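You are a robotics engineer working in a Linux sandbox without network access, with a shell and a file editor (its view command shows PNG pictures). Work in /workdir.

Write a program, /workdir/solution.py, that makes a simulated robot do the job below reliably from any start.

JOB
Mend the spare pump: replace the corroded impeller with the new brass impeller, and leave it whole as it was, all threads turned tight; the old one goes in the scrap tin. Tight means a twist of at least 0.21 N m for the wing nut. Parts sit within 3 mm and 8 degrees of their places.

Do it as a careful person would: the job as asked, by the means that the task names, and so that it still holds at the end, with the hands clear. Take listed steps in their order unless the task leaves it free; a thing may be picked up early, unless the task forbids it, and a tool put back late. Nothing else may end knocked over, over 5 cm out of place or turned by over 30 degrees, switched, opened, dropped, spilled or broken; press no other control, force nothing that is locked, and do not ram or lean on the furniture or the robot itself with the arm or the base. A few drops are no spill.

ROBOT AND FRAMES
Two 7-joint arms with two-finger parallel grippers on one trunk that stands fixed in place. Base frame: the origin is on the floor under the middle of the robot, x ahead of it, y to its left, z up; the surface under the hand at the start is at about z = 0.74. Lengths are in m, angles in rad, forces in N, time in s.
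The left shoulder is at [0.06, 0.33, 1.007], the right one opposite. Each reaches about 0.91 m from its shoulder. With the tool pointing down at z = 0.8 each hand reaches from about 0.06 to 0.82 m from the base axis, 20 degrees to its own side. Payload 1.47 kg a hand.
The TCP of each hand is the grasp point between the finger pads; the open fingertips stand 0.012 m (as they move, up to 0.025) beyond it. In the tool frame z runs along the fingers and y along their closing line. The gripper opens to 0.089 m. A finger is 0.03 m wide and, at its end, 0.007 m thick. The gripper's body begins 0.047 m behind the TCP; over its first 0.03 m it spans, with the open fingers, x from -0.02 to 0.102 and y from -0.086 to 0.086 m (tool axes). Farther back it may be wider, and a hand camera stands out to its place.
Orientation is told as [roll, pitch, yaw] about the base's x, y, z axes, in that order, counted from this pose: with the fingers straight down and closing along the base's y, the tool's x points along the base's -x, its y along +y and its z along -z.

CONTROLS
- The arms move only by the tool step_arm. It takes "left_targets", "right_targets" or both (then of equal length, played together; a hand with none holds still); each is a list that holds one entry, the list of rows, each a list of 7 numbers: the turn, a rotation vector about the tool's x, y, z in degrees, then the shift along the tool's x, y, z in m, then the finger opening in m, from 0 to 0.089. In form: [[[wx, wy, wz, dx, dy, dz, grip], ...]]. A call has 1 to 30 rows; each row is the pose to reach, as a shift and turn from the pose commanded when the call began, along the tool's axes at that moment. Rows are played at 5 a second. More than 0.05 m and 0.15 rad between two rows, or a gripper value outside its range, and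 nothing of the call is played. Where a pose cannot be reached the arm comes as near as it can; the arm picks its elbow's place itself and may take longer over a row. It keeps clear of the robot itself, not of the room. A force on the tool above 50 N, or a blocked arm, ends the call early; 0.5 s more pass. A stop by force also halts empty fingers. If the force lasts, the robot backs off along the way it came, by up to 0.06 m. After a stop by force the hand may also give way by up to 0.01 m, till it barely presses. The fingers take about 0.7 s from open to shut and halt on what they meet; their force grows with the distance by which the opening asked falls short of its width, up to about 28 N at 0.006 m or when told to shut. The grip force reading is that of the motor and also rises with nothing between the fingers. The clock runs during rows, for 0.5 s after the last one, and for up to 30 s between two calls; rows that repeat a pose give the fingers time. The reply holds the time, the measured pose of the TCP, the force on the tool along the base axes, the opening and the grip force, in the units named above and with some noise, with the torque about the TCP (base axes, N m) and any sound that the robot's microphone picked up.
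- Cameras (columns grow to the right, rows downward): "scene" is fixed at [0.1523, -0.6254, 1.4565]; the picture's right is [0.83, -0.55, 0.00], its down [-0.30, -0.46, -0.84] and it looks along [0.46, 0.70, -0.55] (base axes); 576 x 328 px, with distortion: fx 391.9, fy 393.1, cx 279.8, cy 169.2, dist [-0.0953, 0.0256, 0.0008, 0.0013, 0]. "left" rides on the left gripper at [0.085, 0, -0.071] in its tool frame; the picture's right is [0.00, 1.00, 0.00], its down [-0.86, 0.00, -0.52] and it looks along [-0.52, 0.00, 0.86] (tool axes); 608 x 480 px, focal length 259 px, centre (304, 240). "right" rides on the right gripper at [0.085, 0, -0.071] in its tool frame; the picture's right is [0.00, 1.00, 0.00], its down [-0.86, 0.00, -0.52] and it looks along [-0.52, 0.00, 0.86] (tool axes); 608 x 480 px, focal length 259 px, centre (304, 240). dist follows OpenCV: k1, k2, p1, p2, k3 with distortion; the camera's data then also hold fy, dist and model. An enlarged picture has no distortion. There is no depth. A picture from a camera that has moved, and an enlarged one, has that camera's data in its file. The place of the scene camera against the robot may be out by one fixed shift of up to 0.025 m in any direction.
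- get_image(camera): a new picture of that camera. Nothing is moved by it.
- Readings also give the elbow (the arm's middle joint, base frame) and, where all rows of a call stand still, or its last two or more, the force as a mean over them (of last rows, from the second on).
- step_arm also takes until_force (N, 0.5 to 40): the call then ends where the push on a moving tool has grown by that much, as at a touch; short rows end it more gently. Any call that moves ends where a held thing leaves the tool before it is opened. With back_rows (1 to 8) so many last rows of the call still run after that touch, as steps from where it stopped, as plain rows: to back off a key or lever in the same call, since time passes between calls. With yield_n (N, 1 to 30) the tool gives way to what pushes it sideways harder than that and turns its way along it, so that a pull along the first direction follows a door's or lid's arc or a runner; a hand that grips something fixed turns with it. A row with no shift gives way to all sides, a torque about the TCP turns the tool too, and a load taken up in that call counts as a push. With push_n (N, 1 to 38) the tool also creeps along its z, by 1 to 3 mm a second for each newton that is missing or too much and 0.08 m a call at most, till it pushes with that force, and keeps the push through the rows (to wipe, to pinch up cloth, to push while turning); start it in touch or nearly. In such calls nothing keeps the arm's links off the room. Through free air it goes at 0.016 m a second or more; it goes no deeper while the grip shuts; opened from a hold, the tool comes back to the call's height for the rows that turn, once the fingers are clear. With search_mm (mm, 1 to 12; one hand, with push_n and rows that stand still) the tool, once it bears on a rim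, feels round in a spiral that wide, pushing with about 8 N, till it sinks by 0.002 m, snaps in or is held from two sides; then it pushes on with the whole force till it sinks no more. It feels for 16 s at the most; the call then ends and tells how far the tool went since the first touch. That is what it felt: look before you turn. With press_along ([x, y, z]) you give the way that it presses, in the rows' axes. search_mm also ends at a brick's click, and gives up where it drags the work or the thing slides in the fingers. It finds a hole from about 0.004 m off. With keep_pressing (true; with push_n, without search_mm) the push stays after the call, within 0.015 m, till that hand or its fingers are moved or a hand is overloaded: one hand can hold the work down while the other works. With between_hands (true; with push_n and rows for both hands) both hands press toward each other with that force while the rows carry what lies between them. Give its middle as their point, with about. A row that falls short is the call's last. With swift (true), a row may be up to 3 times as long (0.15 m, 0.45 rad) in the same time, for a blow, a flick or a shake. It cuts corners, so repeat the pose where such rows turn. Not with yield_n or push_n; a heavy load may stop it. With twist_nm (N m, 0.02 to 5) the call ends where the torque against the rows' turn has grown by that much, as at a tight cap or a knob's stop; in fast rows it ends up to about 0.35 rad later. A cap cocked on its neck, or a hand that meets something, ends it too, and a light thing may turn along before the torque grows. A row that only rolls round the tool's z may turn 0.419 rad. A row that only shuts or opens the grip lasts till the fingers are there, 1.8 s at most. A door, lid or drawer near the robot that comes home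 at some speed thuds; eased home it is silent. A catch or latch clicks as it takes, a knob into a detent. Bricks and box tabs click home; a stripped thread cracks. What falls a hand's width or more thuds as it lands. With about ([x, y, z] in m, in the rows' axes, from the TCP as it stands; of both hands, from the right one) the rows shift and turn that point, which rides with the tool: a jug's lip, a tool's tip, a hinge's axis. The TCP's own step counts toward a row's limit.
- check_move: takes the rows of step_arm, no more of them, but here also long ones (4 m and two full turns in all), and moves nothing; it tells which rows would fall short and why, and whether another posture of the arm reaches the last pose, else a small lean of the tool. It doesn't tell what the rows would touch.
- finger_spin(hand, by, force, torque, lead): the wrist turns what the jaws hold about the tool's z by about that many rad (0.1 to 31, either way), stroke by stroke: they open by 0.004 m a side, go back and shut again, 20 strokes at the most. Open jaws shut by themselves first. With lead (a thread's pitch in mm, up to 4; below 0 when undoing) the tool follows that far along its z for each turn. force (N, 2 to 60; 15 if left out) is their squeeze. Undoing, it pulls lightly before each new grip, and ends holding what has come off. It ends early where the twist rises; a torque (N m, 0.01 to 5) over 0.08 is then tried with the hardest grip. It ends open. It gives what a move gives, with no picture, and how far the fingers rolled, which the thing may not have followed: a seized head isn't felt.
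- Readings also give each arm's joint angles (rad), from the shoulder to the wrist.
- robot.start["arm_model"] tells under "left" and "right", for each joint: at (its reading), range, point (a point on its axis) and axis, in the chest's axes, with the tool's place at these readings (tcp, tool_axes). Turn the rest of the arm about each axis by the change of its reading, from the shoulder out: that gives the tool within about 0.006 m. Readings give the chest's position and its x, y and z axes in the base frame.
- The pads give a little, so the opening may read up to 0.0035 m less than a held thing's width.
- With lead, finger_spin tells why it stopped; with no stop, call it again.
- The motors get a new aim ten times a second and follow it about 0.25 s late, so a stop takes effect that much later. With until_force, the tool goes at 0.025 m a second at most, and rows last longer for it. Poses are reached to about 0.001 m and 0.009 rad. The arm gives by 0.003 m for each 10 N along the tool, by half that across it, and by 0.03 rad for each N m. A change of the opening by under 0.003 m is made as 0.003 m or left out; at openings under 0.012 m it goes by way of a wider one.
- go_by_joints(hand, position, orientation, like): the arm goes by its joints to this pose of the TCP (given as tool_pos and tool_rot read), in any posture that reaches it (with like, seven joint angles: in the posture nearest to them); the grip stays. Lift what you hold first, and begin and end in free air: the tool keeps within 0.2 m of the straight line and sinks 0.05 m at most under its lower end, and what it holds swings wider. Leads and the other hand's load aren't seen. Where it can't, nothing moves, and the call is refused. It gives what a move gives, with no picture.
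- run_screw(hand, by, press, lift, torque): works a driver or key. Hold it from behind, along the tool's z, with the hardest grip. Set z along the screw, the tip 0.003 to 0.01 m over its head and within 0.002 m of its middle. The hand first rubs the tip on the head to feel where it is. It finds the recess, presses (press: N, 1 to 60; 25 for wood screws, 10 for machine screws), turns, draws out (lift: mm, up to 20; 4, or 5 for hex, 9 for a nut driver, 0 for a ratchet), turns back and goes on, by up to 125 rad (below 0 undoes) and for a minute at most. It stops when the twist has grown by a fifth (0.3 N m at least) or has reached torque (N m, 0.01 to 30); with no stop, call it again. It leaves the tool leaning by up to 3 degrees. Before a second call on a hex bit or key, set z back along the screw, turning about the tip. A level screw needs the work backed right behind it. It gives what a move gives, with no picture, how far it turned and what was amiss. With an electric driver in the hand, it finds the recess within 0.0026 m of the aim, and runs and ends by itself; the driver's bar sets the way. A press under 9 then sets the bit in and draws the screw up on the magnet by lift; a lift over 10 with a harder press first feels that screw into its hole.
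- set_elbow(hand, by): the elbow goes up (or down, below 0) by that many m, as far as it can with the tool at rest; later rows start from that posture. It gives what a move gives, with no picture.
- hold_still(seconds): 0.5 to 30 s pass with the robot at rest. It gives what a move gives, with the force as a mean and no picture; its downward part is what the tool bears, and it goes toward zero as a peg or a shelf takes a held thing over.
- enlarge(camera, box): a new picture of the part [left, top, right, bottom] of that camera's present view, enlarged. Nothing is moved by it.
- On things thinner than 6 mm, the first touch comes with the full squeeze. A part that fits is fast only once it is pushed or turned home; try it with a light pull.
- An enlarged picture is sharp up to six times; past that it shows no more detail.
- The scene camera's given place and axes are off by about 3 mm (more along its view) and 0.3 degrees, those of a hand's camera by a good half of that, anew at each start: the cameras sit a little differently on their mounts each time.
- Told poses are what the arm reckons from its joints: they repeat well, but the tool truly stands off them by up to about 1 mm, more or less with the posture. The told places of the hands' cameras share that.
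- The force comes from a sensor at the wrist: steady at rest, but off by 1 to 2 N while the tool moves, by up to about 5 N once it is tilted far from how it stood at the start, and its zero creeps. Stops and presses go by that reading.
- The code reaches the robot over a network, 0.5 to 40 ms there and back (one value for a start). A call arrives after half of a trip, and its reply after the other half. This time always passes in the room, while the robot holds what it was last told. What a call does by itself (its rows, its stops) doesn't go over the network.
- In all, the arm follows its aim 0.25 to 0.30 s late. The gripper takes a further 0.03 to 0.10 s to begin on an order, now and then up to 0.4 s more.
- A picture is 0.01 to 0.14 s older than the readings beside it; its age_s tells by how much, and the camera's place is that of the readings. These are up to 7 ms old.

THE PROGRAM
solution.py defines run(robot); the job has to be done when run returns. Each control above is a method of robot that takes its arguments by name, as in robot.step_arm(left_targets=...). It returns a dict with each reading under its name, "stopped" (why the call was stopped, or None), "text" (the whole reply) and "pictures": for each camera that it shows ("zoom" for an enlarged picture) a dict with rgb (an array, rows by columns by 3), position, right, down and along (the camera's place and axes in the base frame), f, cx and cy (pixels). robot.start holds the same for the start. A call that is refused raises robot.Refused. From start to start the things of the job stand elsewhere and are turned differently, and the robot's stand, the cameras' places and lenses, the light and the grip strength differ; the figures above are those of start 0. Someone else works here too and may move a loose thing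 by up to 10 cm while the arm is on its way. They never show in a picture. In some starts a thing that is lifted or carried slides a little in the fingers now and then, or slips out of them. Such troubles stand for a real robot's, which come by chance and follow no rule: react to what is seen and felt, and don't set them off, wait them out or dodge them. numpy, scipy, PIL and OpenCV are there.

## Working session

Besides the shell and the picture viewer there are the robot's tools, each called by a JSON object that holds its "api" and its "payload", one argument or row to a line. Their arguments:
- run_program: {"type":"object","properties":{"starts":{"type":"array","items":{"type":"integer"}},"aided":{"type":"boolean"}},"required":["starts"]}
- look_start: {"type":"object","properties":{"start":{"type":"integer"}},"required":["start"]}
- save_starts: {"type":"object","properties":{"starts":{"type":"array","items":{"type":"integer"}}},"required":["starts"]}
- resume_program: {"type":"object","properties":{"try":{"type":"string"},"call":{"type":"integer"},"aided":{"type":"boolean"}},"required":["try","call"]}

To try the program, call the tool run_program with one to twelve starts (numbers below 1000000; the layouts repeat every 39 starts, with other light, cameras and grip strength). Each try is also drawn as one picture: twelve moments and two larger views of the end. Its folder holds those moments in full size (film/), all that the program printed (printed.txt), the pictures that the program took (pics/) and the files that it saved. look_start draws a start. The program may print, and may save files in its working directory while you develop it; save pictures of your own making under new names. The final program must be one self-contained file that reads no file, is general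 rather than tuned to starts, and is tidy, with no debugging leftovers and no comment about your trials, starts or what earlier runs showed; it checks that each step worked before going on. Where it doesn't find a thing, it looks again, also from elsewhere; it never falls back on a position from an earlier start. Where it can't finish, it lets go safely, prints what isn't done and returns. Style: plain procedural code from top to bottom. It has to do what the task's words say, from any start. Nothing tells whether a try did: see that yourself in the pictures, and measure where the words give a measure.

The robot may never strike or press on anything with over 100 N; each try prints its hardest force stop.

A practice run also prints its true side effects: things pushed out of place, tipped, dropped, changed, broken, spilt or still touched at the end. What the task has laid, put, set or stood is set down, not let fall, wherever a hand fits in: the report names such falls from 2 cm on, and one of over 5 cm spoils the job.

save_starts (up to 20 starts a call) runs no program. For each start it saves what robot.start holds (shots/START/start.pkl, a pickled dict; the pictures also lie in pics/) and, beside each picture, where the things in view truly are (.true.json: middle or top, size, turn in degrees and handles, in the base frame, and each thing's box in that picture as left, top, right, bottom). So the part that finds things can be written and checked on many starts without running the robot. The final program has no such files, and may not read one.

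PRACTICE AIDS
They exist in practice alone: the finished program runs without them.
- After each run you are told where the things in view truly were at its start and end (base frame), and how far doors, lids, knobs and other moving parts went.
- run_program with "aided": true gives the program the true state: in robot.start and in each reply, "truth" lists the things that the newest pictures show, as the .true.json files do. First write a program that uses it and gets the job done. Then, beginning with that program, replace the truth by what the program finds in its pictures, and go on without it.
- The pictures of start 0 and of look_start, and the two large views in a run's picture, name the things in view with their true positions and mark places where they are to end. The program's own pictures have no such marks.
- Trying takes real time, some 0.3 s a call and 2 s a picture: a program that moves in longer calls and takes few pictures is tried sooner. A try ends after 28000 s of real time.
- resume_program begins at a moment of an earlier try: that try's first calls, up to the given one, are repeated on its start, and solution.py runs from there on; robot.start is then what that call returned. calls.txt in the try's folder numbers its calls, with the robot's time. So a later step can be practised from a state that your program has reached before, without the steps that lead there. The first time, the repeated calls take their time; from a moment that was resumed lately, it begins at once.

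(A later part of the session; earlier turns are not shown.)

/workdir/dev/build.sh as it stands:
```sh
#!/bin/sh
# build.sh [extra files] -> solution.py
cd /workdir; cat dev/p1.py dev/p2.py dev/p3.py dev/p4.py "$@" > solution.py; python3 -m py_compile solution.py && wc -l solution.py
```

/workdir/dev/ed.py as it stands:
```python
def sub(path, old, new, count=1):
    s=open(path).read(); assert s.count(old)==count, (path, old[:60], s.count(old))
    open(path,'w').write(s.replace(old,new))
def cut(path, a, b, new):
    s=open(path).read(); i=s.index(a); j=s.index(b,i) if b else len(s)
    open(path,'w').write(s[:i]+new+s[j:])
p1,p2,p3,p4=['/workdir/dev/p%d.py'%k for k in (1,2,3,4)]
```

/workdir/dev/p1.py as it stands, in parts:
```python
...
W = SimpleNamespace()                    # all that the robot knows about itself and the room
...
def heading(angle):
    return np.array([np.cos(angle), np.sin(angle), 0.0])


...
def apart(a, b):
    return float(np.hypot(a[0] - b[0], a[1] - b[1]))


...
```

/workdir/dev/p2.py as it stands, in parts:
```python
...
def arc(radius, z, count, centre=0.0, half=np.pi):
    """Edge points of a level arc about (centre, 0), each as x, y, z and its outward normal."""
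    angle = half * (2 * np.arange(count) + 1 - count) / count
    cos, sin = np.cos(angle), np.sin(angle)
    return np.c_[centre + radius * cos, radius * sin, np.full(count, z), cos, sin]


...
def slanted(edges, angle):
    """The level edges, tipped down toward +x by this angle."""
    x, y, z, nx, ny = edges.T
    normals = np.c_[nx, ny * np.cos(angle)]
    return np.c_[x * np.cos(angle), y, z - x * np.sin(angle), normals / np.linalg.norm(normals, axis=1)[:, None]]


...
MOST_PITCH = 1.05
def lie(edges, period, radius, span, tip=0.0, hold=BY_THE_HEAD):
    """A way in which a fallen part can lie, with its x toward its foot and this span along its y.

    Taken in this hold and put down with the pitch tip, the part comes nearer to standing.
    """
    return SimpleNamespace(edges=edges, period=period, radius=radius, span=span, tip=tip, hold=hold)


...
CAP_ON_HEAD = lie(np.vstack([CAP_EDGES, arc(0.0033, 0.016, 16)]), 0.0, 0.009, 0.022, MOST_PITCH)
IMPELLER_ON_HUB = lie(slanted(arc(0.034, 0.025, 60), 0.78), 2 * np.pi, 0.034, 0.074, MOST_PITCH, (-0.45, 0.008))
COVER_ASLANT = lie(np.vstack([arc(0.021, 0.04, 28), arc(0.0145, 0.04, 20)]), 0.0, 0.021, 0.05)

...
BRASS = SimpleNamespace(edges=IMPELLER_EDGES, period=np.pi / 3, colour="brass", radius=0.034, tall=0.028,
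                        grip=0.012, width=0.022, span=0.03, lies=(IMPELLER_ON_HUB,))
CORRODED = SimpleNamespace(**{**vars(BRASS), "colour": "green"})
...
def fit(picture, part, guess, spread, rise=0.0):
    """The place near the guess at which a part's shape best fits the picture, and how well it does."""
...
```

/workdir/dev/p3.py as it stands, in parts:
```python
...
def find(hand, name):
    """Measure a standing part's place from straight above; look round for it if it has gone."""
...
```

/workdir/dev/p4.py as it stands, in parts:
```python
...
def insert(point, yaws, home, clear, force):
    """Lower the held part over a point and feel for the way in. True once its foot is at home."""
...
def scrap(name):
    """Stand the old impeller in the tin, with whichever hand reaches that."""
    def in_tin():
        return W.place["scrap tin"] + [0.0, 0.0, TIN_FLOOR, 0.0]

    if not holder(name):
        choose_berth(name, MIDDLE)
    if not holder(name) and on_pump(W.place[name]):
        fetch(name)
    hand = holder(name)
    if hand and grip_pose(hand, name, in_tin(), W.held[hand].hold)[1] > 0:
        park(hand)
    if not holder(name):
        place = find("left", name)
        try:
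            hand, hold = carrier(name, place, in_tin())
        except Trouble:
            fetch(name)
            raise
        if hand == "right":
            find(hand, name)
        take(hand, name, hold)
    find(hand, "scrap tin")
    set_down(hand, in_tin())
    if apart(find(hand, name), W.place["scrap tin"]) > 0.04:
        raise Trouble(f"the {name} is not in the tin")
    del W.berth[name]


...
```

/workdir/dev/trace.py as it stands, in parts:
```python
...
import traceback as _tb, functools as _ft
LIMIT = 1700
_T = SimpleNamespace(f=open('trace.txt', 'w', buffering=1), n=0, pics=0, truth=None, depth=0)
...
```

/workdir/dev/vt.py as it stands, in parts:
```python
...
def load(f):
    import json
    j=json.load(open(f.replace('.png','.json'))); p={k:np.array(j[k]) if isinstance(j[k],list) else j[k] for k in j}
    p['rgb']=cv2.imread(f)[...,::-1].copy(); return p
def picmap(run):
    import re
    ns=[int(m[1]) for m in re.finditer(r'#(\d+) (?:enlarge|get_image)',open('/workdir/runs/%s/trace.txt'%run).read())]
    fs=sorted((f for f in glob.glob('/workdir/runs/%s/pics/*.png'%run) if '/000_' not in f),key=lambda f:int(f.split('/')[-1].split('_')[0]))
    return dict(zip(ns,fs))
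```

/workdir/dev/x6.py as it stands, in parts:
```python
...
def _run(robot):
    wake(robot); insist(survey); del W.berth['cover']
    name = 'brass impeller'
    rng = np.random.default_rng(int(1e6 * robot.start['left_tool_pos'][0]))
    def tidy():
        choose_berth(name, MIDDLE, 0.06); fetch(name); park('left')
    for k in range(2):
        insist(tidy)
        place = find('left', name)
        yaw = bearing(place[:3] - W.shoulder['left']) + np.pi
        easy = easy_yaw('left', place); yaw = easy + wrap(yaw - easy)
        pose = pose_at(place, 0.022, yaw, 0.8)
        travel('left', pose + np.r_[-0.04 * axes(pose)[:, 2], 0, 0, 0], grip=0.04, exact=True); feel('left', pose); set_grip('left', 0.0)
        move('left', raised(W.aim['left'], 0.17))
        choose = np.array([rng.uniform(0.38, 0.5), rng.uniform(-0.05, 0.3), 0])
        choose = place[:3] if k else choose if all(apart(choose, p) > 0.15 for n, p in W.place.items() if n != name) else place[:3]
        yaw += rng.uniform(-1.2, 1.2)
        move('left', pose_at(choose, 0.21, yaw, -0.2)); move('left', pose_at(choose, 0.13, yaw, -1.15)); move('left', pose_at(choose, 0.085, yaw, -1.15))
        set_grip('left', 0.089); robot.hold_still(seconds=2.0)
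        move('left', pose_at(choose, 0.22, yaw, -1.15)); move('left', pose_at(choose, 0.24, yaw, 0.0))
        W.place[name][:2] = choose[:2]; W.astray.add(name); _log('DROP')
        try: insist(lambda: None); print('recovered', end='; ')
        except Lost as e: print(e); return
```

```bash
cd /workdir; for s in 0 1 4 8 9; do echo "== $s"; sed -n '/DROP/,$p' runs/028_start$s/trace.txt | grep 'DROP\|< search\|HELD\|< rescue_plan\|fit .*score 0.[3-9]\|n1 .* w 0.0[0-7].*Mz\|! ' | sed 's/^ *//' | awk '/fit/{l=$0;next} /< search/{print l} {print}' | cut -c1-150 | head -24; done; tail -30 runs/028_start5/trace.txt | grep '^ *#' | cut -c1-180
```

```text
== 0
DROP
fit IMPELLER_ON_HUB [0.4755 0.1458 0.7389 -1.7929] score 0.45 TRUE [0.473, 0.141, 0.758] foot 0.715 yaw 28 tilt 135
< search IMPELLER_ON_HUB[0.4755 0.1458 0.7389 -1.7929]0.45
< rescue_plan (left,[0.4738 0.1380 0.7574 -0.4389 0.0991 4.4903],(1.0500,0.0080))
HELD brass impeller [0.4420 -0.0007 0.7938 0.0462 -1.0510 3.1843] turn -6.283 TRUE [0.443, 0.0, 0.797] foot 0.755 yaw -43 tilt 138
fit IMPELLER_ON_HUB [0.4340 0.0013 0.7389 -3.1048] score 0.48 TRUE [0.443, 0.002, 0.758] foot 0.715 yaw -43 tilt 135
< search IMPELLER_ON_HUB[0.4340 0.0013 0.7389 -3.1048]0.48
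< rescue_plan (left,[0.4260 0.0010 0.7574 -0.0166 0.4497 3.1784],(1.0500,0.0080))
HELD brass impeller [0.5244 -0.0605 0.7939 0.0610 -1.0492 3.1979] turn -6.283 TRUE [0.526, -0.06, 0.811] foot 0.766 yaw -129 tilt 50
fit BRASS [0.5099 -0.0647 0.7389 -2.9111] score 0.42 TRUE [0.51, -0.065, 0.754] foot 0.740 yaw -138 tilt 0
< search BRASS[0.5099 -0.0647 0.7389 -2.9111]0.42
HELD brass impeller [0.4304 0.0278 0.7812 0.0023 -0.0016 3.3332] turn -6.283 TRUE [0.43, 0.028, 0.784] foot 0.770 yaw -138 tilt 0
DROP
fit BRASS [0.3595 0.0702 0.7389 -2.9056] score 0.40 TRUE [0.359, 0.07, 0.754] foot 0.740 yaw -76 tilt 0
< search BRASS[0.3595 0.0702 0.7389 -2.9056]0.40
== 1
DROP
fit IMPELLER_ON_HUB [0.4118 0.0829 0.7392 0.3088] score 0.43 TRUE [0.416, 0.084, 0.757] foot 0.718 yaw 84 tilt 142
< search IMPELLER_ON_HUB[0.4142 0.0835 0.7392 0.2482]0.27
< rescue_plan (left,[0.4220 0.0854 0.7577 0.1105 -0.4362 0.2482],(1.0500,0.0080))
HELD brass impeller [0.4597 -0.0102 0.7933 -1.0440 -0.1119 1.6793] turn -0.000 TRUE [0.459, -0.012, 0.8] foot 0.757 yaw 166 tilt 131
fit IMPELLER_ON_HUB [0.4118 0.0829 0.7392 0.3088] score 0.43 TRUE [0.416, 0.084, 0.757] foot 0.718 yaw 84 tilt 142
< search IMPELLER_ON_HUB[0.4568 -0.0057 0.7392 4.8335]0.27
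< rescue_plan (left,[0.4577 -0.0136 0.7577 -0.4467 -0.0544 4.8335],(1.0500,0.0080))
HELD brass impeller [0.4140 0.1049 0.7939 0.2042 -1.0310 3.3337] turn 0.000 TRUE [0.415, 0.105, 0.796] foot 0.752 yaw 79 tilt 132
fit IMPELLER_ON_HUB [0.4104 0.1040 0.7392 0.0945] score 0.38 TRUE [0.414, 0.104, 0.757] foot 0.718 yaw 76 tilt 142
< search IMPELLER_ON_HUB[0.4104 0.1040 0.7392 0.0945]0.38
< rescue_plan (left,[0.4184 0.1047 0.7577 0.0424 -0.4480 0.0945],(1.0500,0.0080))
HELD brass impeller [0.4546 -0.0017 0.7943 -1.0470 -0.1120 1.6797] turn 0.000 TRUE [0.454, -0.003, 0.798] foot 0.755 yaw 166 tilt 131
fit IMPELLER_ON_HUB [0.4513 0.0046 0.7392 1.5660] score 0.34 TRUE [0.451, -0.003, 0.757] foot 0.718 yaw 162 tilt 142
< search IMPELLER_ON_HUB[0.4540 -0.0018 0.7392 -1.1969]0.27
< rescue_plan (left,[0.4569 -0.0092 0.7577 -0.4189 -0.1644 5.0863],(1.0500,0.0080))
HELD brass impeller [0.4219 -0.1109 0.7933 -0.1304 -1.0459 3.0193] turn -6.283 TRUE [0.423, -0.109, 0.801] foot 0.756 yaw 57 tilt 130
fit IMPELLER_ON_HUB [0.4176 -0.1108 0.7392 0.2856] score 0.43 TRUE [0.421, -0.111, 0.758] foot 0.716 yaw 51 tilt 135
< search IMPELLER_ON_HUB[0.4176 -0.1108 0.7392 0.2856]0.43
< rescue_plan (left,[0.4252 -0.1085 0.7577 0.1268 -0.4318 0.2856],(1.0500,0.0080))
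HELD brass impeller [0.4491 0.0102 0.7945 -1.0395 -0.1252 1.6918] turn 0.000 TRUE [0.449, 0.009, 0.799] foot 0.759 yaw 129 tilt 139
fit IMPELLER_ON_HUB [0.4498 0.0194 0.7392 1.6313] score 0.40 TRUE [0.449, 0.01, 0.758] foot 0.716 yaw 130 tilt 135
< search IMPELLER_ON_HUB[0.4498 0.0194 0.7392 1.6313]0.40
< rescue_plan (left,[0.4493 0.0274 0.7577 0.4492 0.0272 1.6313],(1.0500,0.0080))
== 4
DROP
fit BRASS [0.2886 0.1570 0.7404 0.1875] score 0.37 TRUE [0.29, 0.157, 0.754] foot 0.740 yaw -141 tilt 0
< search BRASS[0.2886 0.1570 0.7404 0.1875]0.37
HELD brass impeller [0.4503 -0.0002 0.7823 -0.0003 0.0036 2.2390] turn -2.094 TRUE [0.45, 0.0, 0.783] foot 0.769 yaw -142 tilt 0
DROP
! search Lost the brass impeller is nowhere to be seen
! recover Lost the brass impeller is nowhere to be seen
== 8
DROP
fit IMPELLER_ON_HUB [0.4492 -0.0651 0.7397 0.6783] score 0.31 TRUE [0.45, -0.065, 0.757] foot 0.718 yaw -21 tilt 142
< search IMPELLER_ON_HUB[0.4492 -0.0651 0.7397 0.6783]0.31
< rescue_plan (left,[0.4554 -0.0600 0.7582 0.2824 -0.3504 0.6783],(1.0500,0.0080))
HELD brass impeller [0.4525 0.0514 0.7944 -1.0311 -0.2035 1.7668] turn 0.000 TRUE [0.452, 0.05, 0.802] foot 0.757 yaw 33 tilt 132
fit IMPELLER_ON_HUB [0.4467 0.0541 0.7397 -1.3299] score 0.48 TRUE [0.449, 0.05, 0.757] foot 0.718 yaw 36 tilt 142
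< search IMPELLER_ON_HUB[0.4467 0.0541 0.7397 -1.3299]0.48
< rescue_plan (left,[0.4486 0.0464 0.7582 -0.4370 -0.1073 4.9533],(1.0500,0.0080))
HELD brass impeller [0.4342 -0.0519 0.7947 -0.0381 -1.0503 3.1042] turn -6.283 TRUE [0.435, -0.052, 0.798] foot 0.755 yaw -73 tilt 132
fit IMPELLER_ON_HUB [0.4297 -0.0507 0.7397 -0.0666] score 0.47 TRUE [0.435, -0.05, 0.757] foot 0.718 yaw -69 tilt 142
< search IMPELLER_ON_HUB[0.4297 -0.0507 0.7397 -0.0666]0.47
< rescue_plan (left,[0.4377 -0.0513 0.7582 -0.0299 -0.4490 -0.0666],(1.0500,0.0080))
HELD brass impeller [0.4640 0.0719 0.7951 -1.0191 -0.2489 1.8092] turn 0.000 TRUE [0.465, 0.07, 0.798] foot 0.754 yaw 35 tilt 132
fit IMPELLER_ON_HUB [0.4622 0.0749 0.7397 -1.3041] score 0.47 TRUE [0.464, 0.071, 0.757] foot 0.718 yaw 39 tilt 142
< search IMPELLER_ON_HUB[0.4622 0.0749 0.7397 -1.3041]0.47
< rescue_plan (left,[0.4643 0.0672 0.7582 -0.4341 -0.1186 4.9791],(1.0500,0.0080))
HELD brass impeller [0.4319 -0.0312 0.7944 -0.0117 -1.0499 3.1287] turn -6.283 TRUE [0.434, -0.031, 0.798] foot 0.754 yaw -71 tilt 132
fit IMPELLER_ON_HUB [0.4291 -0.0324 0.7397 -0.0147] score 0.46 TRUE [0.434, -0.032, 0.757] foot 0.718 yaw -67 tilt 142
< search IMPELLER_ON_HUB[0.4291 -0.0324 0.7397 -0.0147]0.46
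< rescue_plan (left,[0.4371 -0.0325 0.7582 -0.0066 -0.4500 -0.0147],(1.0500,0.0080))
HELD brass impeller [0.4580 0.0924 0.7948 -1.0124 -0.2822 1.8403] turn 0.000 TRUE [0.459, 0.091, 0.798] foot 0.754 yaw 37 tilt 132
fit IMPELLER_ON_HUB [0.4565 0.0943 0.7397 5.0444] score 0.48 TRUE [0.459, 0.091, 0.757] foot 0.718 yaw 40 tilt 142
< search IMPELLER_ON_HUB[0.4565 0.0943 0.7397 5.0444]0.48
< rescue_plan (left,[0.4592 0.0868 0.7582 -0.4254 -0.1467 5.0444],(1.0500,0.0080))
== 9
DROP
! search Lost the brass impeller is nowhere to be seen
! recover Lost the brass impeller is nowhere to be seen
   #82 t125 l n25 {'until_force': 4.0} p 0.4241 0.1197 0.7518 l 0.002 0.000 y 1.801 F 0.1 -0.1 -2.0 Mz 0.01 w 0.0196 q 0.6 -0.0 -0.82 STOP 17: touch
   #83 t126 l n1  p 0.4242 0.1197 0.7519 l 0.002 0.000 y 1.801 F 0.1 0.0 -0.3 Mz 0.01 w 0.0364 q 0.6 -0.0 -0.82 
   #84 t126 l n1  p 0.4230 0.1203 0.7827 l 0.002 -0.001 y 1.801 F 0.0 -0.1 -0.2 Mz 0.01 w 0.0364 q 0.6 -0.0 -0.82 
  #85 t128 l n4  p 0.4235 0.1201 0.9492 l 0.000 -0.002 y 1.801 F 0.0 0.0 -0.4 Mz 0.01 w 0.0364 q 0.5 -0.0 -0.81 
  #86 t129 l n2  p 0.4072 0.1907 0.9492 l -0.001 -0.002 y 1.799 F 0.4 -0.2 0.1 Mz 0.02 w 0.0000 q 0.5 -0.1 -0.93 
  #87 enlarge {'camera': 'left', 'box': [233, 41, 374, 153]}
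 #88 t132 l n12  p 0.3987 0.1338 0.9501 l -0.400 -0.691 y 2.613 F 0.1 1.1 -1.8 Mz -0.10 w 0.0400 q 0.5 0.1 -0.19 
 #89 t134 l n6  p 0.3989 0.1329 0.7891 l -0.401 -0.691 y 2.617 F 0.1 1.2 -1.6 Mz -0.11 w 0.0400 q 0.8 -0.3 0.10 
 #90 t138 l n20 {'until_force': 4.0} p 0.4246 0.1181 0.7611 l -0.401 -0.691 y 2.617 F -0.2 1.2 -1.8 Mz -0.10 w 0.0400 q 0.8 -0.3 0.14 
 #91 t139 l n1  p 0.4246 0.1181 0.7612 l -0.403 -0.690 y 2.618 F 0.0 1.2 -1.4 Mz -0.07 w 0.0216 q 0.8 -0.3 0.14 
 #92 t141 l n4  p 0.4243 0.1178 0.9312 l -0.404 -0.688 y 2.616 F -0.2 1.0 -4.2 Mz -0.09 w 0.0196 q 0.6 0.1 -0.28 
 #93 t145 l n15  p 0.4242 0.0166 0.9496 l -0.104 0.167 y 3.696 F 0.1 0.0 -2.4 Mz 0.03 w 0.0196 q 0.1 0.5 1.14 
 #94 t148 l n7  p 0.4240 0.0164 0.8692 l -0.602 0.980 y 3.695 F 0.9 1.1 -4.6 Mz 0.11 w 0.0196 q -0.0 0.5 0.79 
 #95 t149 l n1  p 0.4251 0.0148 0.8593 l -0.598 0.954 y 3.693 F 2.1 -0.5 0.0 Mz 0.01 w 0.0196 q -0.0 0.5 0.78 STOP 1: the force on the tool passed its limit at 50 N (the 
```

```bash
cd /workdir && python3 - <<'E'
import sys; sys.path.insert(0,'dev')
from ed import *
sub(p2, """IMPELLER_ON_HUB = lie(slanted(arc(0.034, 0.025, 60), 0.78), 2 * np.pi, 0.034, 0.074, MOST_PITCH, (-0.45, 0.008))
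""", """IMPELLER_ON_HUB, IMPELLER_ON_VANE, IMPELLER_ON_RIM = (
    lie(slanted(np.vstack([arc(0.034, 0.028, 48), arc(0.0056, 0.028, 20)]), angle), period, 0.034, 0.074,
        MOST_PITCH, (-0.45, 0.008)) for angle, period in ((0.0, 0.0), (0.66, 2 * np.pi), (0.78, 2 * np.pi)))
""")
sub(p2, "span=0.03, lies=(IMPELLER_ON_HUB,))", "span=0.03, lies=(IMPELLER_ON_HUB, IMPELLER_ON_VANE, IMPELLER_ON_RIM))")
E
cat > dev/imp.py <<'E'
import sys,re,os; sys.path.insert(0,'/workdir/dev'); os.chdir('/workdir')
from vt import *
src=''.join(open(f'dev/p{k}.py').read() for k in (1,2,3,4)); exec(src)
W.table=.7395
for run in sys.argv[1:]:
    pm=picmap(run); t=open(f'runs/{run}/trace.txt').read(); n=0
    for m in list(re.finditer(r'#(\d+) enlarge[^\n]*\n *fit BRASS \[(\S+) (\S+) (\S+) [^\n]*TRUE \[(\S+), (\S+), (\S+)\] [^\n]*tilt (\d+)',t)):
        g=np.array([float(m[2]),float(m[3]),W.table,0]); tr=np.array([float(m[5]),float(m[6])])
        if apart(g,tr)>.03 or float(m[4])>.75 or (m[8]=='0' and n>1): continue
        n+=1
        if n>11: break
        p=load(pm[int(m[1])])
        fs=[fit(p,s,g,.014) for s in (BRASS,*BRASS.lies)]
        k=int(np.argmax([f.score*np.sqrt(len(f.shape.edges)) for f in fs])); f=fs[k]
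        c=f.place[:3]-.014*np.sin([0,0,.66,.78][k])*heading(f.place[3])
        print(run[4:],m[1],'tilt',m[8],'off %.2f'%apart(p['position'],tr),[round(float(f.score),2) for f in fs],k,'err %.1f'%(1000*apart(c,tr)),flush=True)
E
(python3 dev/imp.py 028_start1 028_start4 > /tmp/a.txt &  python3 dev/imp.py 028_start8 028_start9 028_start0 > /tmp/b.txt; wait); cat /tmp/a.txt /tmp/b.txt
```

```text
start1 7 tilt 0 off 0.28 [0.46, 0.22, 0.2, 0.18] 0 err 4.1
start1 24 tilt 0 off 0.01 [0.41, 0.24, 0.23, 0.19] 0 err 1.9
start1 75 tilt 142 off 0.02 [0.16, 0.17, 0.42, 0.28] 2 err 3.4
start1 77 tilt 142 off 0.01 [0.19, 0.19, 0.27, 0.24] 2 err 11.3
start1 96 tilt 142 off 0.09 [0.12, 0.14, 0.4, 0.22] 2 err 3.2
start1 100 tilt 142 off 0.09 [0.11, 0.16, 0.42, 0.19] 2 err 2.4
start1 103 tilt 142 off 0.01 [0.18, 0.19, 0.44, 0.25] 2 err 0.3
start1 125 tilt 142 off 0.09 [0.11, 0.12, 0.42, 0.22] 2 err 2.6
start1 128 tilt 142 off 0.05 [0.15, 0.15, 0.42, 0.34] 2 err 3.0
start1 130 tilt 142 off 0.01 [0.16, 0.18, 0.39, 0.28] 2 err 3.3
start1 149 tilt 142 off 0.09 [0.12, 0.14, 0.4, 0.19] 2 err 3.1
start4 8 tilt 0 off 0.23 [0.48, 0.23, 0.22, 0.23] 0 err 1.8
start4 25 tilt 0 off 0.01 [0.42, 0.22, 0.24, 0.19] 0 err 1.5
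start4 94 tilt 180 off 0.05 [0.18, 0.38, 0.2, 0.19] 1 err 2.2
start4 99 tilt 180 off 0.07 [0.15, 0.38, 0.24, 0.16] 1 err 1.6
start4 102 tilt 180 off 0.01 [0.18, 0.39, 0.2, 0.15] 1 err 1.6
start4 106 tilt 180 off 0.24 [0.21, 0.4, 0.2, 0.23] 1 err 0.9
start4 109 tilt 180 off 0.01 [0.18, 0.4, 0.2, 0.19] 1 err 1.2
start4 114 tilt 180 off 0.29 [0.2, 0.38, 0.18, 0.17] 1 err 4.6
start4 116 tilt 180 off 0.01 [0.21, 0.41, 0.21, 0.16] 1 err 1.3
start4 120 tilt 180 off 0.32 [0.22, 0.41, 0.19, 0.18] 1 err 2.1
start4 123 tilt 180 off 0.01 [0.19, 0.41, 0.21, 0.2] 1 err 1.5
start8 9 tilt 0 off 0.12 [0.47, 0.28, 0.3, 0.21] 0 err 2.9
start8 26 tilt 0 off 0.01 [0.44, 0.23, 0.26, 0.21] 0 err 2.8
start8 60 tilt 142 off 0.04 [0.23, 0.25, 0.49, 0.26] 2 err 3.4
start8 62 tilt 142 off 0.01 [0.16, 0.2, 0.44, 0.2] 2 err 2.8
start8 82 tilt 142 off 0.09 [0.13, 0.13, 0.41, 0.24] 2 err 0.5
start8 84 tilt 142 off 0.01 [0.16, 0.18, 0.39, 0.24] 2 err 1.7
start8 103 tilt 142 off 0.09 [0.11, 0.12, 0.42, 0.23] 2 err 2.1
start8 107 tilt 142 off 0.05 [0.16, 0.17, 0.42, 0.27] 2 err 3.5
start8 110 tilt 142 off 0.01 [0.16, 0.17, 0.44, 0.31] 2 err 1.8
start8 130 tilt 142 off 0.09 [0.11, 0.14, 0.41, 0.23] 2 err 0.2
start8 132 tilt 142 off 0.01 [0.16, 0.19, 0.4, 0.24] 2 err 0.9
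start9 8 tilt 0 off 0.19 [0.47, 0.2, 0.21, 0.18] 0 err 0.2
start9 25 tilt 0 off 0.01 [0.46, 0.22, 0.25, 0.19] 0 err 1.2
start9 73 tilt 180 off 0.04 [0.22, 0.4, 0.19, 0.19] 1 err 0.8
start9 75 tilt 180 off 0.01 [0.18, 0.42, 0.23, 0.21] 1 err 1.1
start9 79 tilt 180 off 0.09 [0.17, 0.34, 0.24, 0.25] 1 err 3.8
start9 82 tilt 180 off 0.01 [0.21, 0.41, 0.23, 0.17] 1 err 1.1
start9 88 tilt 180 off 0.18 [0.22, 0.4, 0.29, 0.29] 1 err 2.6
start9 91 tilt 180 off 0.02 [0.19, 0.41, 0.21, 0.18] 1 err 0.9
start9 94 tilt 180 off 0.24 [0.24, 0.37, 0.19, 0.2] 1 err 1.8
start9 96 tilt 180 off 0.01 [0.19, 0.41, 0.22, 0.16] 1 err 1.2
start9 107 tilt 180 off 0.32 [0.24, 0.37, 0.2, 0.19] 1 err 3.3
start0 9 tilt 0 off 0.16 [0.46, 0.24, 0.26, 0.18] 0 err 4.4
start0 26 tilt 0 off 0.01 [0.41, 0.22, 0.26, 0.21] 0 err 2.2
start0 57 tilt 135 off 0.03 [0.13, 0.15, 0.34, 0.42] 3 err 1.4
start0 59 tilt 135 off 0.01 [0.12, 0.17, 0.32, 0.44] 3 err 0.8
start0 78 tilt 135 off 0.09 [0.08, 0.1, 0.26, 0.41] 3 err 1.1
start0 80 tilt 135 off 0.00 [0.13, 0.14, 0.31, 0.44] 3 err 1.5
```

```bash
cd /workdir && sed -i "s/; move('left', pose_at(choose, 0.13, yaw, -1.15)); move('left', pose_at(choose, 0.085, yaw, -1.15))/; move('left', pose_at(choose, 0.21, yaw, -1.15)); move('left', pose_at(choose, 0.14, yaw, -1.15))/" dev/x6.py && sh dev/build.sh dev/trace.py dev/x6.py
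```

```text
1328 solution.py
```

{"api": "run_program", "payload": {
  "starts": [1,4,5,8,9,10],
  "aided": true
}}

```text
start 1: the program ran to its end; ended at 319 s after 184 calls; force stops 0; side effects: none; picture: runs/029_start1/film.png
truly, at the start (base frame, m): brass impeller middle [0.715, -0.031, 0.754], turned -37.0 degrees; pump cover middle [0.668, 0.15, 0.886], turned -90.0 degrees; shaft cap middle [0.68, 0.15, 0.888], turned -90.0 degrees; wing nut middle [0.618, 0.15, 0.884], turned -90.0 degrees; wing nut middle [0.711, 0.096, 0.884], turned -90.0 degrees; wing nut middle [0.711, 0.204, 0.884], turned -90.0 degrees; scrap tin top [0.591, -0.211, 0.744], turned -65.0 degrees
truly, at the end (base frame, m): brass impeller middle [0.494, 0.176, 0.754], turned 36.0 degrees; pump cover middle [0.668, 0.15, 0.886], turned -90.0 degrees; shaft cap middle [0.68, 0.15, 0.888], turned -90.0 degrees; wing nut middle [0.618, 0.15, 0.884], turned -90.0 degrees; wing nut middle [0.711, 0.096, 0.884], turned -90.0 degrees; wing nut middle [0.711, 0.204, 0.884], turned -90.0 degrees; scrap tin top [0.591, -0.211, 0.744], turned -65.0 degrees; scrap tin middle [0.591, -0.211, 0.757], turned -65.0 degrees
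the brass impeller is no longer where it was seen; trying again
recovered; recovered;

start 4: the program ran to its end; ended at 208 s after 124 calls; force stops 0; side effects: none; picture: runs/029_start4/film.png
truly, at the start (base frame, m): brass impeller middle [0.638, -0.045, 0.754], turned 29.0 degrees; pump cover middle [0.668, 0.15, 0.886], turned -90.0 degrees; shaft cap middle [0.68, 0.15, 0.888], turned -90.0 degrees; wing nut middle [0.618, 0.15, 0.884], turned -90.0 degrees; wing nut middle [0.711, 0.096, 0.884], turned -90.0 degrees; wing nut middle [0.711, 0.204, 0.884], turned -90.0 degrees; scrap tin top [0.606, -0.191, 0.744], turned -107.0 degrees
truly, at the end (base frame, m): brass impeller middle [0.43, -0.006, 0.754], turned 63.0 degrees; pump cover middle [0.668, 0.15, 0.886], turned -90.0 degrees; wing nut middle [0.618, 0.15, 0.884], turned -90.0 degrees; wing nut middle [0.711, 0.096, 0.884], turned -90.0 degrees; wing nut middle [0.711, 0.204, 0.884], turned -90.0 degrees; scrap tin top [0.606, -0.191, 0.744], turned -107.0 degrees; scrap tin middle [0.606, -0.191, 0.757], turned -107.0 degrees
recovered; recovered;

start 5: the program ran to its end; ended at 190 s after 119 calls; force stops 0; side effects: none; picture: runs/029_start5/film.png
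truly, at the start (base frame, m): brass impeller middle [0.72, -0.092, 0.754], turned -161.0 degrees; pump cover middle [0.618, 0.1, 0.886], turned -90.0 degrees; shaft cap middle [0.63, 0.1, 0.888], turned -90.0 degrees; wing nut middle [0.568, 0.1, 0.884], turned -90.0 degrees; wing nut middle [0.661, 0.046, 0.884], turned -90.0 degrees; wing nut middle [0.661, 0.154, 0.884], turned -90.0 degrees; scrap tin top [0.57, -0.237, 0.744], turned -113.0 degrees
truly, at the end (base frame, m): brass impeller middle [0.418, -0.005, 0.754], turned 60.0 degrees; pump cover middle [0.618, 0.1, 0.886], turned -90.0 degrees; wing nut middle [0.568, 0.1, 0.884], turned -90.0 degrees; scrap tin top [0.57, -0.237, 0.744], turned -113.0 degrees; scrap tin middle [0.57, -0.237, 0.757], turned -113.0 degrees
recovered; recovered;

start 8: the program ran to its end; ended at 213 s after 123 calls; force stops 0; side effects: none; picture: runs/029_start8/film.png
truly, at the start (base frame, m): brass impeller middle [0.464, 0.236, 0.754], turned 56.0 degrees; pump cover middle [0.618, 0.2, 0.886], turned -90.0 degrees; shaft cap middle [0.63, 0.2, 0.888], turned -90.0 degrees; wing nut middle [0.568, 0.2, 0.884], turned -90.0 degrees; wing nut middle [0.661, 0.146, 0.884], turned -90.0 degrees; wing nut middle [0.661, 0.254, 0.884], turned -90.0 degrees; scrap tin top [0.617, -0.03, 0.744], turned -151.0 degrees
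truly, at the end (base frame, m): brass impeller middle [0.438, -0.025, 0.754], turned -60.0 degrees; pump cover middle [0.618, 0.2, 0.886], turned -90.0 degrees; shaft cap middle [0.63, 0.2, 0.888], turned -90.0 degrees; wing nut middle [0.568, 0.2, 0.884], turned -90.0 degrees; wing nut middle [0.661, 0.146, 0.884], turned -90.0 degrees; wing nut middle [0.661, 0.254, 0.884], turned -90.0 degrees; scrap tin top [0.621, -0.031, 0.744], turned -151.0 degrees; scrap tin middle [0.621, -0.031, 0.757], turned -151.0 degrees
recovered; recovered;

start 9: the program ran to its end; ended at 331 s after 203 calls; force stops 0; side effects: pump impeller is still touched; picture: runs/029_start9/film.png
truly, at the start (base frame, m): brass impeller middle [0.617, -0.002, 0.754], turned -3.0 degrees; pump cover middle [0.618, 0.15, 0.886], turned -90.0 degrees; shaft cap middle [0.63, 0.15, 0.888], turned -90.0 degrees; wing nut middle [0.568, 0.15, 0.884], turned -90.0 degrees; wing nut middle [0.661, 0.096, 0.884], turned -90.0 degrees; wing nut middle [0.661, 0.204, 0.884], turned -90.0 degrees; scrap tin top [0.57, -0.181, 0.744], turned -78.0 degrees; scrap tin middle [0.57, -0.181, 0.757], turned -78.0 degrees
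truly, at the end (base frame, m): brass impeller middle [0.167, 0.056, 0.749], turned -118.0 degrees; pump cover middle [0.618, 0.15, 0.886], turned -90.0 degrees; wing nut middle [0.568, 0.15, 0.884], turned -90.0 degrees; wing nut middle [0.661, 0.096, 0.884], turned -90.0 degrees; wing nut middle [0.661, 0.204, 0.884], turned -90.0 degrees; scrap tin top [0.57, -0.181, 0.744], turned -78.0 degrees; spare pump leaflet middle [0.91, 0.485, 0.873], turned -84.0 degrees; laundry window slat middle [1.195, 0.65, 1.232], turned to 0.0 degrees (shut 0.0, open 72.0); scrap tin middle [0.57, -0.181, 0.757], turned -78.0 degrees
truly, parts that move: laundry window slat turns from 0 (shut) to 72 (open) degrees: 0 at the start, 0 to 0 on the way, 0 at the end
recovered; the brass impeller is nowhere to be seen

start 10: the program ran to its end; ended at 151 s after 97 calls; force stops 0; side effects: none; picture: runs/029_start10/film.png
truly, at the start (base frame, m): brass impeller middle [0.601, 0.016, 0.754], turned -139.0 degrees; pump cover middle [0.618, 0.2, 0.886], turned -90.0 degrees; shaft cap middle [0.63, 0.2, 0.888], turned -90.0 degrees; wing nut middle [0.568, 0.2, 0.884], turned -90.0 degrees; wing nut middle [0.661, 0.146, 0.884], turned -90.0 degrees; wing nut middle [0.661, 0.254, 0.884], turned -90.0 degrees; scrap tin top [0.574, -0.14, 0.744], turned -122.0 degrees
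truly, at the end (base frame, m): brass impeller middle [0.383, -0.049, 0.754], turned -127.0 degrees; pump cover middle [0.618, 0.2, 0.886], turned -90.0 degrees; wing nut middle [0.568, 0.2, 0.884], turned -90.0 degrees; wing nut middle [0.661, 0.146, 0.884], turned -90.0 degrees; scrap tin top [0.574, -0.14, 0.744], turned -122.0 degrees; scrap tin middle [0.574, -0.14, 0.757], turned -122.0 degrees
recovered; recovered;
```

```bash
cd /workdir && python3 - <<'E'
import sys; sys.path.insert(0,'dev')
from ed import *
sub(p4, """    if apart(find(hand, name), W.place["scrap tin"]) > 0.04:
""", """    if apart(find(hand, name), find(hand, "scrap tin")) > 0.04:
""")
E
sed -i 's/^LIMIT = 1700/LIMIT = 2200/' dev/trace.py; sh dev/build.sh dev/trace.py
```

```text
1301 solution.py
```

{"api": "run_program", "payload": {
  "starts": [34,35,36,38,39,40,41,42,43,44,45,46],
  "aided": true
}}

```text
start 34: the program ran to its end; ended at 928 s after 467 calls; force stops 0; side effects: none; picture: runs/030_start34/film.png
truly, at the start (base frame, m): brass impeller middle [0.37, -0.025, 0.754], turned 148.0 degrees; pump cover middle [0.618, 0.05, 0.886], turned -90.0 degrees; shaft cap middle [0.63, 0.05, 0.888], turned -90.0 degrees; wing nut middle [0.568, 0.05, 0.884], turned -90.0 degrees; wing nut middle [0.661, -0.004, 0.884], turned -90.0 degrees; wing nut middle [0.661, 0.104, 0.884], turned -90.0 degrees; scrap tin top [0.609, -0.173, 0.744], turned -72.0 degrees; scrap tin middle [0.609, -0.173, 0.757], turned -72.0 degrees
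truly, at the end (base frame, m): brass impeller middle [0.63, 0.049, 0.866], turned 150.0 degrees; pump cover middle [0.618, 0.049, 0.886], turned -90.0 degrees; shaft cap middle [0.63, 0.05, 0.888], turned 171.0 degrees; wing nut middle [0.568, 0.05, 0.884], turned 38.0 degrees; wing nut middle [0.661, -0.004, 0.884], turned 28.0 degrees; wing nut middle [0.661, 0.104, 0.884], turned 38.0 degrees; corroded impeller middle [0.61, -0.176, 0.758], turned -91.0 degrees; scrap tin top [0.609, -0.173, 0.744], turned -72.0 degrees
The pump is mended.

start 35: the program ran to its end; ended at 949 s after 475 calls; force stops 0; side effects: none; picture: runs/030_start35/film.png
truly, at the start (base frame, m): brass impeller middle [0.615, 0.043, 0.754], turned 27.0 degrees; pump cover middle [0.618, 0.25, 0.886], turned -90.0 degrees; shaft cap middle [0.63, 0.25, 0.888], turned -90.0 degrees; wing nut middle [0.568, 0.25, 0.884], turned -90.0 degrees; wing nut middle [0.661, 0.196, 0.884], turned -90.0 degrees; wing nut middle [0.661, 0.304, 0.884], turned -90.0 degrees; scrap tin top [0.653, -0.118, 0.744], turned -66.0 degrees
truly, at the end (base frame, m): brass impeller middle [0.63, 0.25, 0.866], turned 30.0 degrees; pump cover middle [0.618, 0.25, 0.886], turned -90.0 degrees; shaft cap middle [0.63, 0.25, 0.888], turned -131.0 degrees; wing nut middle [0.568, 0.25, 0.884], turned -128.0 degrees; wing nut middle [0.661, 0.196, 0.884], turned 54.0 degrees; wing nut middle [0.661, 0.304, 0.884], turned 59.0 degrees; corroded impeller middle [0.653, -0.117, 0.758], turned -91.0 degrees
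The pump is mended.

start 36: the program ran to its end; ended at 953 s after 490 calls; force stops 0; side effects: none; picture: runs/030_start36/film.png
truly, at the start (base frame, m): brass impeller middle [0.693, -0.031, 0.754], turned -86.0 degrees; pump cover middle [0.618, 0.15, 0.886], turned -90.0 degrees; shaft cap middle [0.63, 0.15, 0.888], turned -90.0 degrees; wing nut middle [0.568, 0.15, 0.884], turned -90.0 degrees; wing nut middle [0.661, 0.096, 0.884], turned -90.0 degrees; wing nut middle [0.661, 0.204, 0.884], turned -90.0 degrees; scrap tin top [0.526, -0.137, 0.744], turned -93.0 degrees; scrap tin middle [0.526, -0.137, 0.757], turned -93.0 degrees
truly, at the end (base frame, m): pump cover middle [0.619, 0.149, 0.886], turned -90.0 degrees; shaft cap middle [0.63, 0.15, 0.888], turned -109.0 degrees; wing nut middle [0.568, 0.15, 0.884], turned 37.0 degrees; wing nut middle [0.661, 0.096, 0.884], turned 37.0 degrees; wing nut middle [0.661, 0.204, 0.884], turned 46.0 degrees; corroded impeller middle [0.528, -0.137, 0.758], turned -91.0 degrees; scrap tin top [0.526, -0.137, 0.744], turned -93.0 degrees; scrap tin middle [0.526, -0.137, 0.757], turned -93.0 degrees
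the third wing nut is no longer where it was seen; trying again
The pump is mended.

start 38: the program ran to its end; ended at 949 s after 473 calls; force stops 0; side effects: none; picture: runs/030_start38/film.png
truly, at the start (base frame, m): brass impeller middle [0.482, -0.043, 0.754], turned -36.0 degrees; pump cover middle [0.668, 0.1, 0.886], turned -90.0 degrees; shaft cap middle [0.68, 0.1, 0.888], turned -90.0 degrees; wing nut middle [0.618, 0.1, 0.884], turned -90.0 degrees; wing nut middle [0.711, 0.046, 0.884], turned -90.0 degrees; wing nut middle [0.711, 0.154, 0.884], turned -90.0 degrees; scrap tin top [0.638, -0.146, 0.744], turned -98.0 degrees
truly, at the end (base frame, m): brass impeller middle [0.68, 0.099, 0.866], turned -31.0 degrees; pump cover middle [0.669, 0.099, 0.886], turned -90.0 degrees; shaft cap middle [0.68, 0.1, 0.888], turned -128.0 degrees; wing nut middle [0.618, 0.1, 0.884], turned -133.0 degrees; wing nut middle [0.711, 0.046, 0.884], turned 46.0 degrees; wing nut middle [0.711, 0.154, 0.884], turned 49.0 degrees; corroded impeller middle [0.639, -0.147, 0.758], turned -92.0 degrees; scrap tin top [0.638, -0.146, 0.744], turned -98.0 degrees
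the corroded impeller is no longer where it was seen; trying again
The pump is mended.

start 39: the program ran to its end; ended at 1080 s after 553 calls; force stops 0; side effects: none; picture: runs/030_start39/film.png
truly, at the start (base frame, m): brass impeller middle [0.506, -0.032, 0.754], turned 52.0 degrees; pump cover middle [0.668, 0.15, 0.886], turned -90.0 degrees; shaft cap middle [0.68, 0.15, 0.888], turned -90.0 degrees; wing nut middle [0.618, 0.15, 0.884], turned -90.0 degrees; wing nut middle [0.711, 0.096, 0.884], turned -90.0 degrees; wing nut middle [0.711, 0.204, 0.884], turned -90.0 degrees; scrap tin top [0.657, -0.209, 0.744], turned -59.0 degrees
truly, at the end (base frame, m): pump cover middle [0.669, 0.149, 0.886], turned -90.0 degrees; shaft cap middle [0.68, 0.15, 0.888], turned -131.0 degrees; wing nut middle [0.618, 0.15, 0.884], turned -138.0 degrees; wing nut middle [0.711, 0.096, 0.884], turned 32.0 degrees; wing nut middle [0.711, 0.204, 0.884], turned 42.0 degrees; corroded impeller middle [0.655, -0.205, 0.758], turned -88.0 degrees; scrap tin top [0.657, -0.209, 0.744], turned -59.0 degrees
the third wing nut slipped out of the fingers; trying again
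the corroded impeller slipped out of the fingers; trying again
the brass impeller has slid in the fingers; trying again
the second wing nut slipped out of the fingers; trying again
The pump is mended.

start 40: the program ran to its end; ended at 1014 s after 505 calls; force stops 0; side effects: none; picture: runs/030_start40/film.png
truly, at the start (base frame, m): brass impeller middle [0.715, -0.032, 0.754], turned -37.0 degrees; pump cover middle [0.668, 0.15, 0.886], turned -90.0 degrees; shaft cap middle [0.68, 0.15, 0.888], turned -90.0 degrees; wing nut middle [0.618, 0.15, 0.884], turned -90.0 degrees; wing nut middle [0.711, 0.096, 0.884], turned -90.0 degrees; wing nut middle [0.711, 0.204, 0.884], turned -90.0 degrees; scrap tin top [0.591, -0.211, 0.744], turned -65.0 degrees; scrap tin middle [0.591, -0.211, 0.757], turned -65.0 degrees
truly, at the end (base frame, m): brass impeller middle [0.681, 0.15, 0.866], turned -30.0 degrees; pump cover middle [0.668, 0.149, 0.886], turned -90.0 degrees; shaft cap middle [0.68, 0.15, 0.888], turned -119.0 degrees; wing nut middle [0.618, 0.15, 0.884], turned 54.0 degrees; wing nut middle [0.711, 0.096, 0.884], turned 45.0 degrees; wing nut middle [0.711, 0.204, 0.884], turned 43.0 degrees; corroded impeller middle [0.593, -0.21, 0.758], turned -90.0 degrees; scrap tin top [0.591, -0.211, 0.744], turned -65.0 degrees; scrap tin middle [0.591, -0.211, 0.757], turned -65.0 degrees
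the brass impeller has slid in the fingers; trying again
The pump is mended.

start 41: the program ran to its end; ended at 872 s after 438 calls; force stops 0; side effects: none; picture: runs/030_start41/film.png
truly, at the start (base frame, m): brass impeller middle [0.473, 0.235, 0.754], turned 75.0 degrees; pump cover middle [0.618, 0.2, 0.886], turned -90.0 degrees; shaft cap middle [0.63, 0.2, 0.888], turned -90.0 degrees; wing nut middle [0.568, 0.2, 0.884], turned -90.0 degrees; wing nut middle [0.661, 0.146, 0.884], turned -90.0 degrees; wing nut middle [0.661, 0.254, 0.884], turned -90.0 degrees; scrap tin top [0.431, 0.055, 0.744], turned -71.0 degrees; scrap tin middle [0.431, 0.055, 0.757], turned -71.0 degrees
truly, at the end (base frame, m): brass impeller middle [0.63, 0.2, 0.866], turned 30.0 degrees; pump cover middle [0.619, 0.2, 0.886], turned -90.0 degrees; shaft cap middle [0.63, 0.2, 0.888], turned -142.0 degrees; wing nut middle [0.568, 0.2, 0.884], turned -131.0 degrees; wing nut middle [0.661, 0.146, 0.884], turned 47.0 degrees; wing nut middle [0.661, 0.254, 0.884], turned 54.0 degrees; corroded impeller middle [0.432, 0.051, 0.758], turned -90.0 degrees; scrap tin top [0.431, 0.055, 0.744], turned -71.0 degrees
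The pump is mended.

start 42: the program ran to its end; ended at 938 s after 460 calls; force stops 0; side effects: none; picture: runs/030_start42/film.png
truly, at the start (base frame, m): brass impeller middle [0.496, 0.139, 0.754], turned -99.0 degrees; pump cover middle [0.618, 0.15, 0.886], turned -90.0 degrees; shaft cap middle [0.63, 0.15, 0.888], turned -90.0 degrees; wing nut middle [0.568, 0.15, 0.884], turned -90.0 degrees; wing nut middle [0.661, 0.096, 0.884], turned -90.0 degrees; wing nut middle [0.661, 0.204, 0.884], turned -90.0 degrees; scrap tin top [0.595, -0.03, 0.744], turned -12.0 degrees; scrap tin middle [0.595, -0.03, 0.757], turned -12.0 degrees
truly, at the end (base frame, m): pump cover middle [0.619, 0.15, 0.886], turned -90.0 degrees; shaft cap middle [0.63, 0.15, 0.888], turned -162.0 degrees; wing nut middle [0.568, 0.15, 0.884], turned 31.0 degrees; wing nut middle [0.661, 0.096, 0.884], turned 34.0 degrees; wing nut middle [0.661, 0.204, 0.884], turned -140.0 degrees; corroded impeller middle [0.595, -0.029, 0.758], turned -120.0 degrees; scrap tin top [0.595, -0.03, 0.744], turned -12.0 degrees
the first wing nut is no longer where it was seen; trying again
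The pump is mended.

start 43: the program ran to its end; ended at 987 s after 504 calls; force stops 0; side effects: none; picture: runs/030_start43/film.png
truly, at the start (base frame, m): brass impeller middle [0.638, -0.045, 0.754], turned 29.0 degrees; pump cover middle [0.668, 0.15, 0.886], turned -90.0 degrees; wing nut middle [0.618, 0.15, 0.884], turned -90.0 degrees; wing nut middle [0.711, 0.096, 0.884], turned -90.0 degrees; wing nut middle [0.711, 0.204, 0.884], turned -90.0 degrees; scrap tin top [0.606, -0.191, 0.744], turned -107.0 degrees
truly, at the end (base frame, m): brass impeller middle [0.68, 0.149, 0.866], turned 31.0 degrees; pump cover middle [0.668, 0.15, 0.886], turned -90.0 degrees; shaft cap middle [0.68, 0.15, 0.888], turned -125.0 degrees; wing nut middle [0.618, 0.15, 0.884], turned -142.0 degrees; wing nut middle [0.711, 0.096, 0.884], turned 38.0 degrees; wing nut middle [0.711, 0.204, 0.884], turned 43.0 degrees; corroded impeller middle [0.607, -0.191, 0.758], turned -90.0 degrees; scrap tin top [0.606, -0.191, 0.744], turned -107.0 degrees
the corroded impeller slipped out of the fingers; trying again
the corroded impeller slipped out of the fingers; trying again
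the brass impeller has slid in the fingers; trying again
The pump is mended.

start 44: the program ran to its end; ended at 975 s after 482 calls; force stops 0; side effects: none; picture: runs/030_start44/film.png
truly, at the start (base frame, m): brass impeller middle [0.72, -0.092, 0.754], turned -161.0 degrees; pump cover middle [0.618, 0.1, 0.886], turned -90.0 degrees; shaft cap middle [0.63, 0.1, 0.888], turned -90.0 degrees; wing nut middle [0.568, 0.1, 0.884], turned -90.0 degrees; wing nut middle [0.661, 0.046, 0.884], turned -90.0 degrees; wing nut middle [0.661, 0.154, 0.884], turned -90.0 degrees; scrap tin top [0.57, -0.237, 0.744], turned -113.0 degrees
truly, at the end (base frame, m): pump cover middle [0.619, 0.1, 0.886], turned -90.0 degrees; shaft cap middle [0.63, 0.1, 0.888], turned -115.0 degrees; wing nut middle [0.568, 0.1, 0.884], turned 42.0 degrees; wing nut middle [0.661, 0.046, 0.884], turned 37.0 degrees; wing nut middle [0.661, 0.154, 0.884], turned 37.0 degrees; corroded impeller middle [0.571, -0.236, 0.758], turned -90.0 degrees; scrap tin top [0.57, -0.237, 0.744], turned -113.0 degrees; scrap tin middle [0.57, -0.237, 0.757], turned -113.0 degrees
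The pump is mended.

start 45: the program ran to its end; ended at 880 s after 441 calls; force stops 0; side effects: none; picture: runs/030_start45/film.png
truly, at the start (base frame, m): brass impeller middle [0.469, 0.058, 0.754], turned 92.0 degrees; pump cover middle [0.668, 0.1, 0.886], turned -90.0 degrees; wing nut middle [0.618, 0.1, 0.884], turned -90.0 degrees; wing nut middle [0.711, 0.046, 0.884], turned -90.0 degrees; wing nut middle [0.711, 0.154, 0.884], turned -90.0 degrees; scrap tin top [0.589, -0.103, 0.744], turned -101.0 degrees; scrap tin middle [0.589, -0.103, 0.757], turned -101.0 degrees
truly, at the end (base frame, m): brass impeller middle [0.68, 0.1, 0.866], turned 91.0 degrees; pump cover middle [0.668, 0.1, 0.886], turned -89.0 degrees; shaft cap middle [0.68, 0.1, 0.888], turned 170.0 degrees; wing nut middle [0.618, 0.1, 0.884], turned 49.0 degrees; wing nut middle [0.711, 0.046, 0.884], turned 40.0 degrees; wing nut middle [0.711, 0.154, 0.884], turned 48.0 degrees; corroded impeller middle [0.589, -0.103, 0.758], turned -90.0 degrees; scrap tin top [0.589, -0.103, 0.744], turned -101.0 degrees
The pump is mended.

start 46: the program ran to its end; ended at 930 s after 461 calls; force stops 0; side effects: none; picture: runs/030_start46/film.png
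truly, at the start (base frame, m): brass impeller middle [0.757, -0.055, 0.754], turned 91.0 degrees; pump cover middle [0.618, 0.1, 0.886], turned -90.0 degrees; wing nut middle [0.568, 0.1, 0.884], turned -90.0 degrees; wing nut middle [0.661, 0.046, 0.884], turned -90.0 degrees; wing nut middle [0.661, 0.154, 0.884], turned -90.0 degrees; scrap tin top [0.486, -0.011, 0.744], turned 36.0 degrees; scrap tin middle [0.486, -0.011, 0.757], turned 36.0 degrees
truly, at the end (base frame, m): pump cover middle [0.618, 0.1, 0.886], turned -89.0 degrees; shaft cap middle [0.63, 0.1, 0.888], turned -129.0 degrees; wing nut middle [0.568, 0.1, 0.884], turned 33.0 degrees; wing nut middle [0.661, 0.046, 0.884], turned 28.0 degrees; wing nut middle [0.661, 0.154, 0.884], turned 38.0 degrees; corroded impeller middle [0.487, -0.011, 0.758], turned -90.0 degrees; scrap tin top [0.486, -0.011, 0.744], turned 36.0 degrees
The pump is mended.
```

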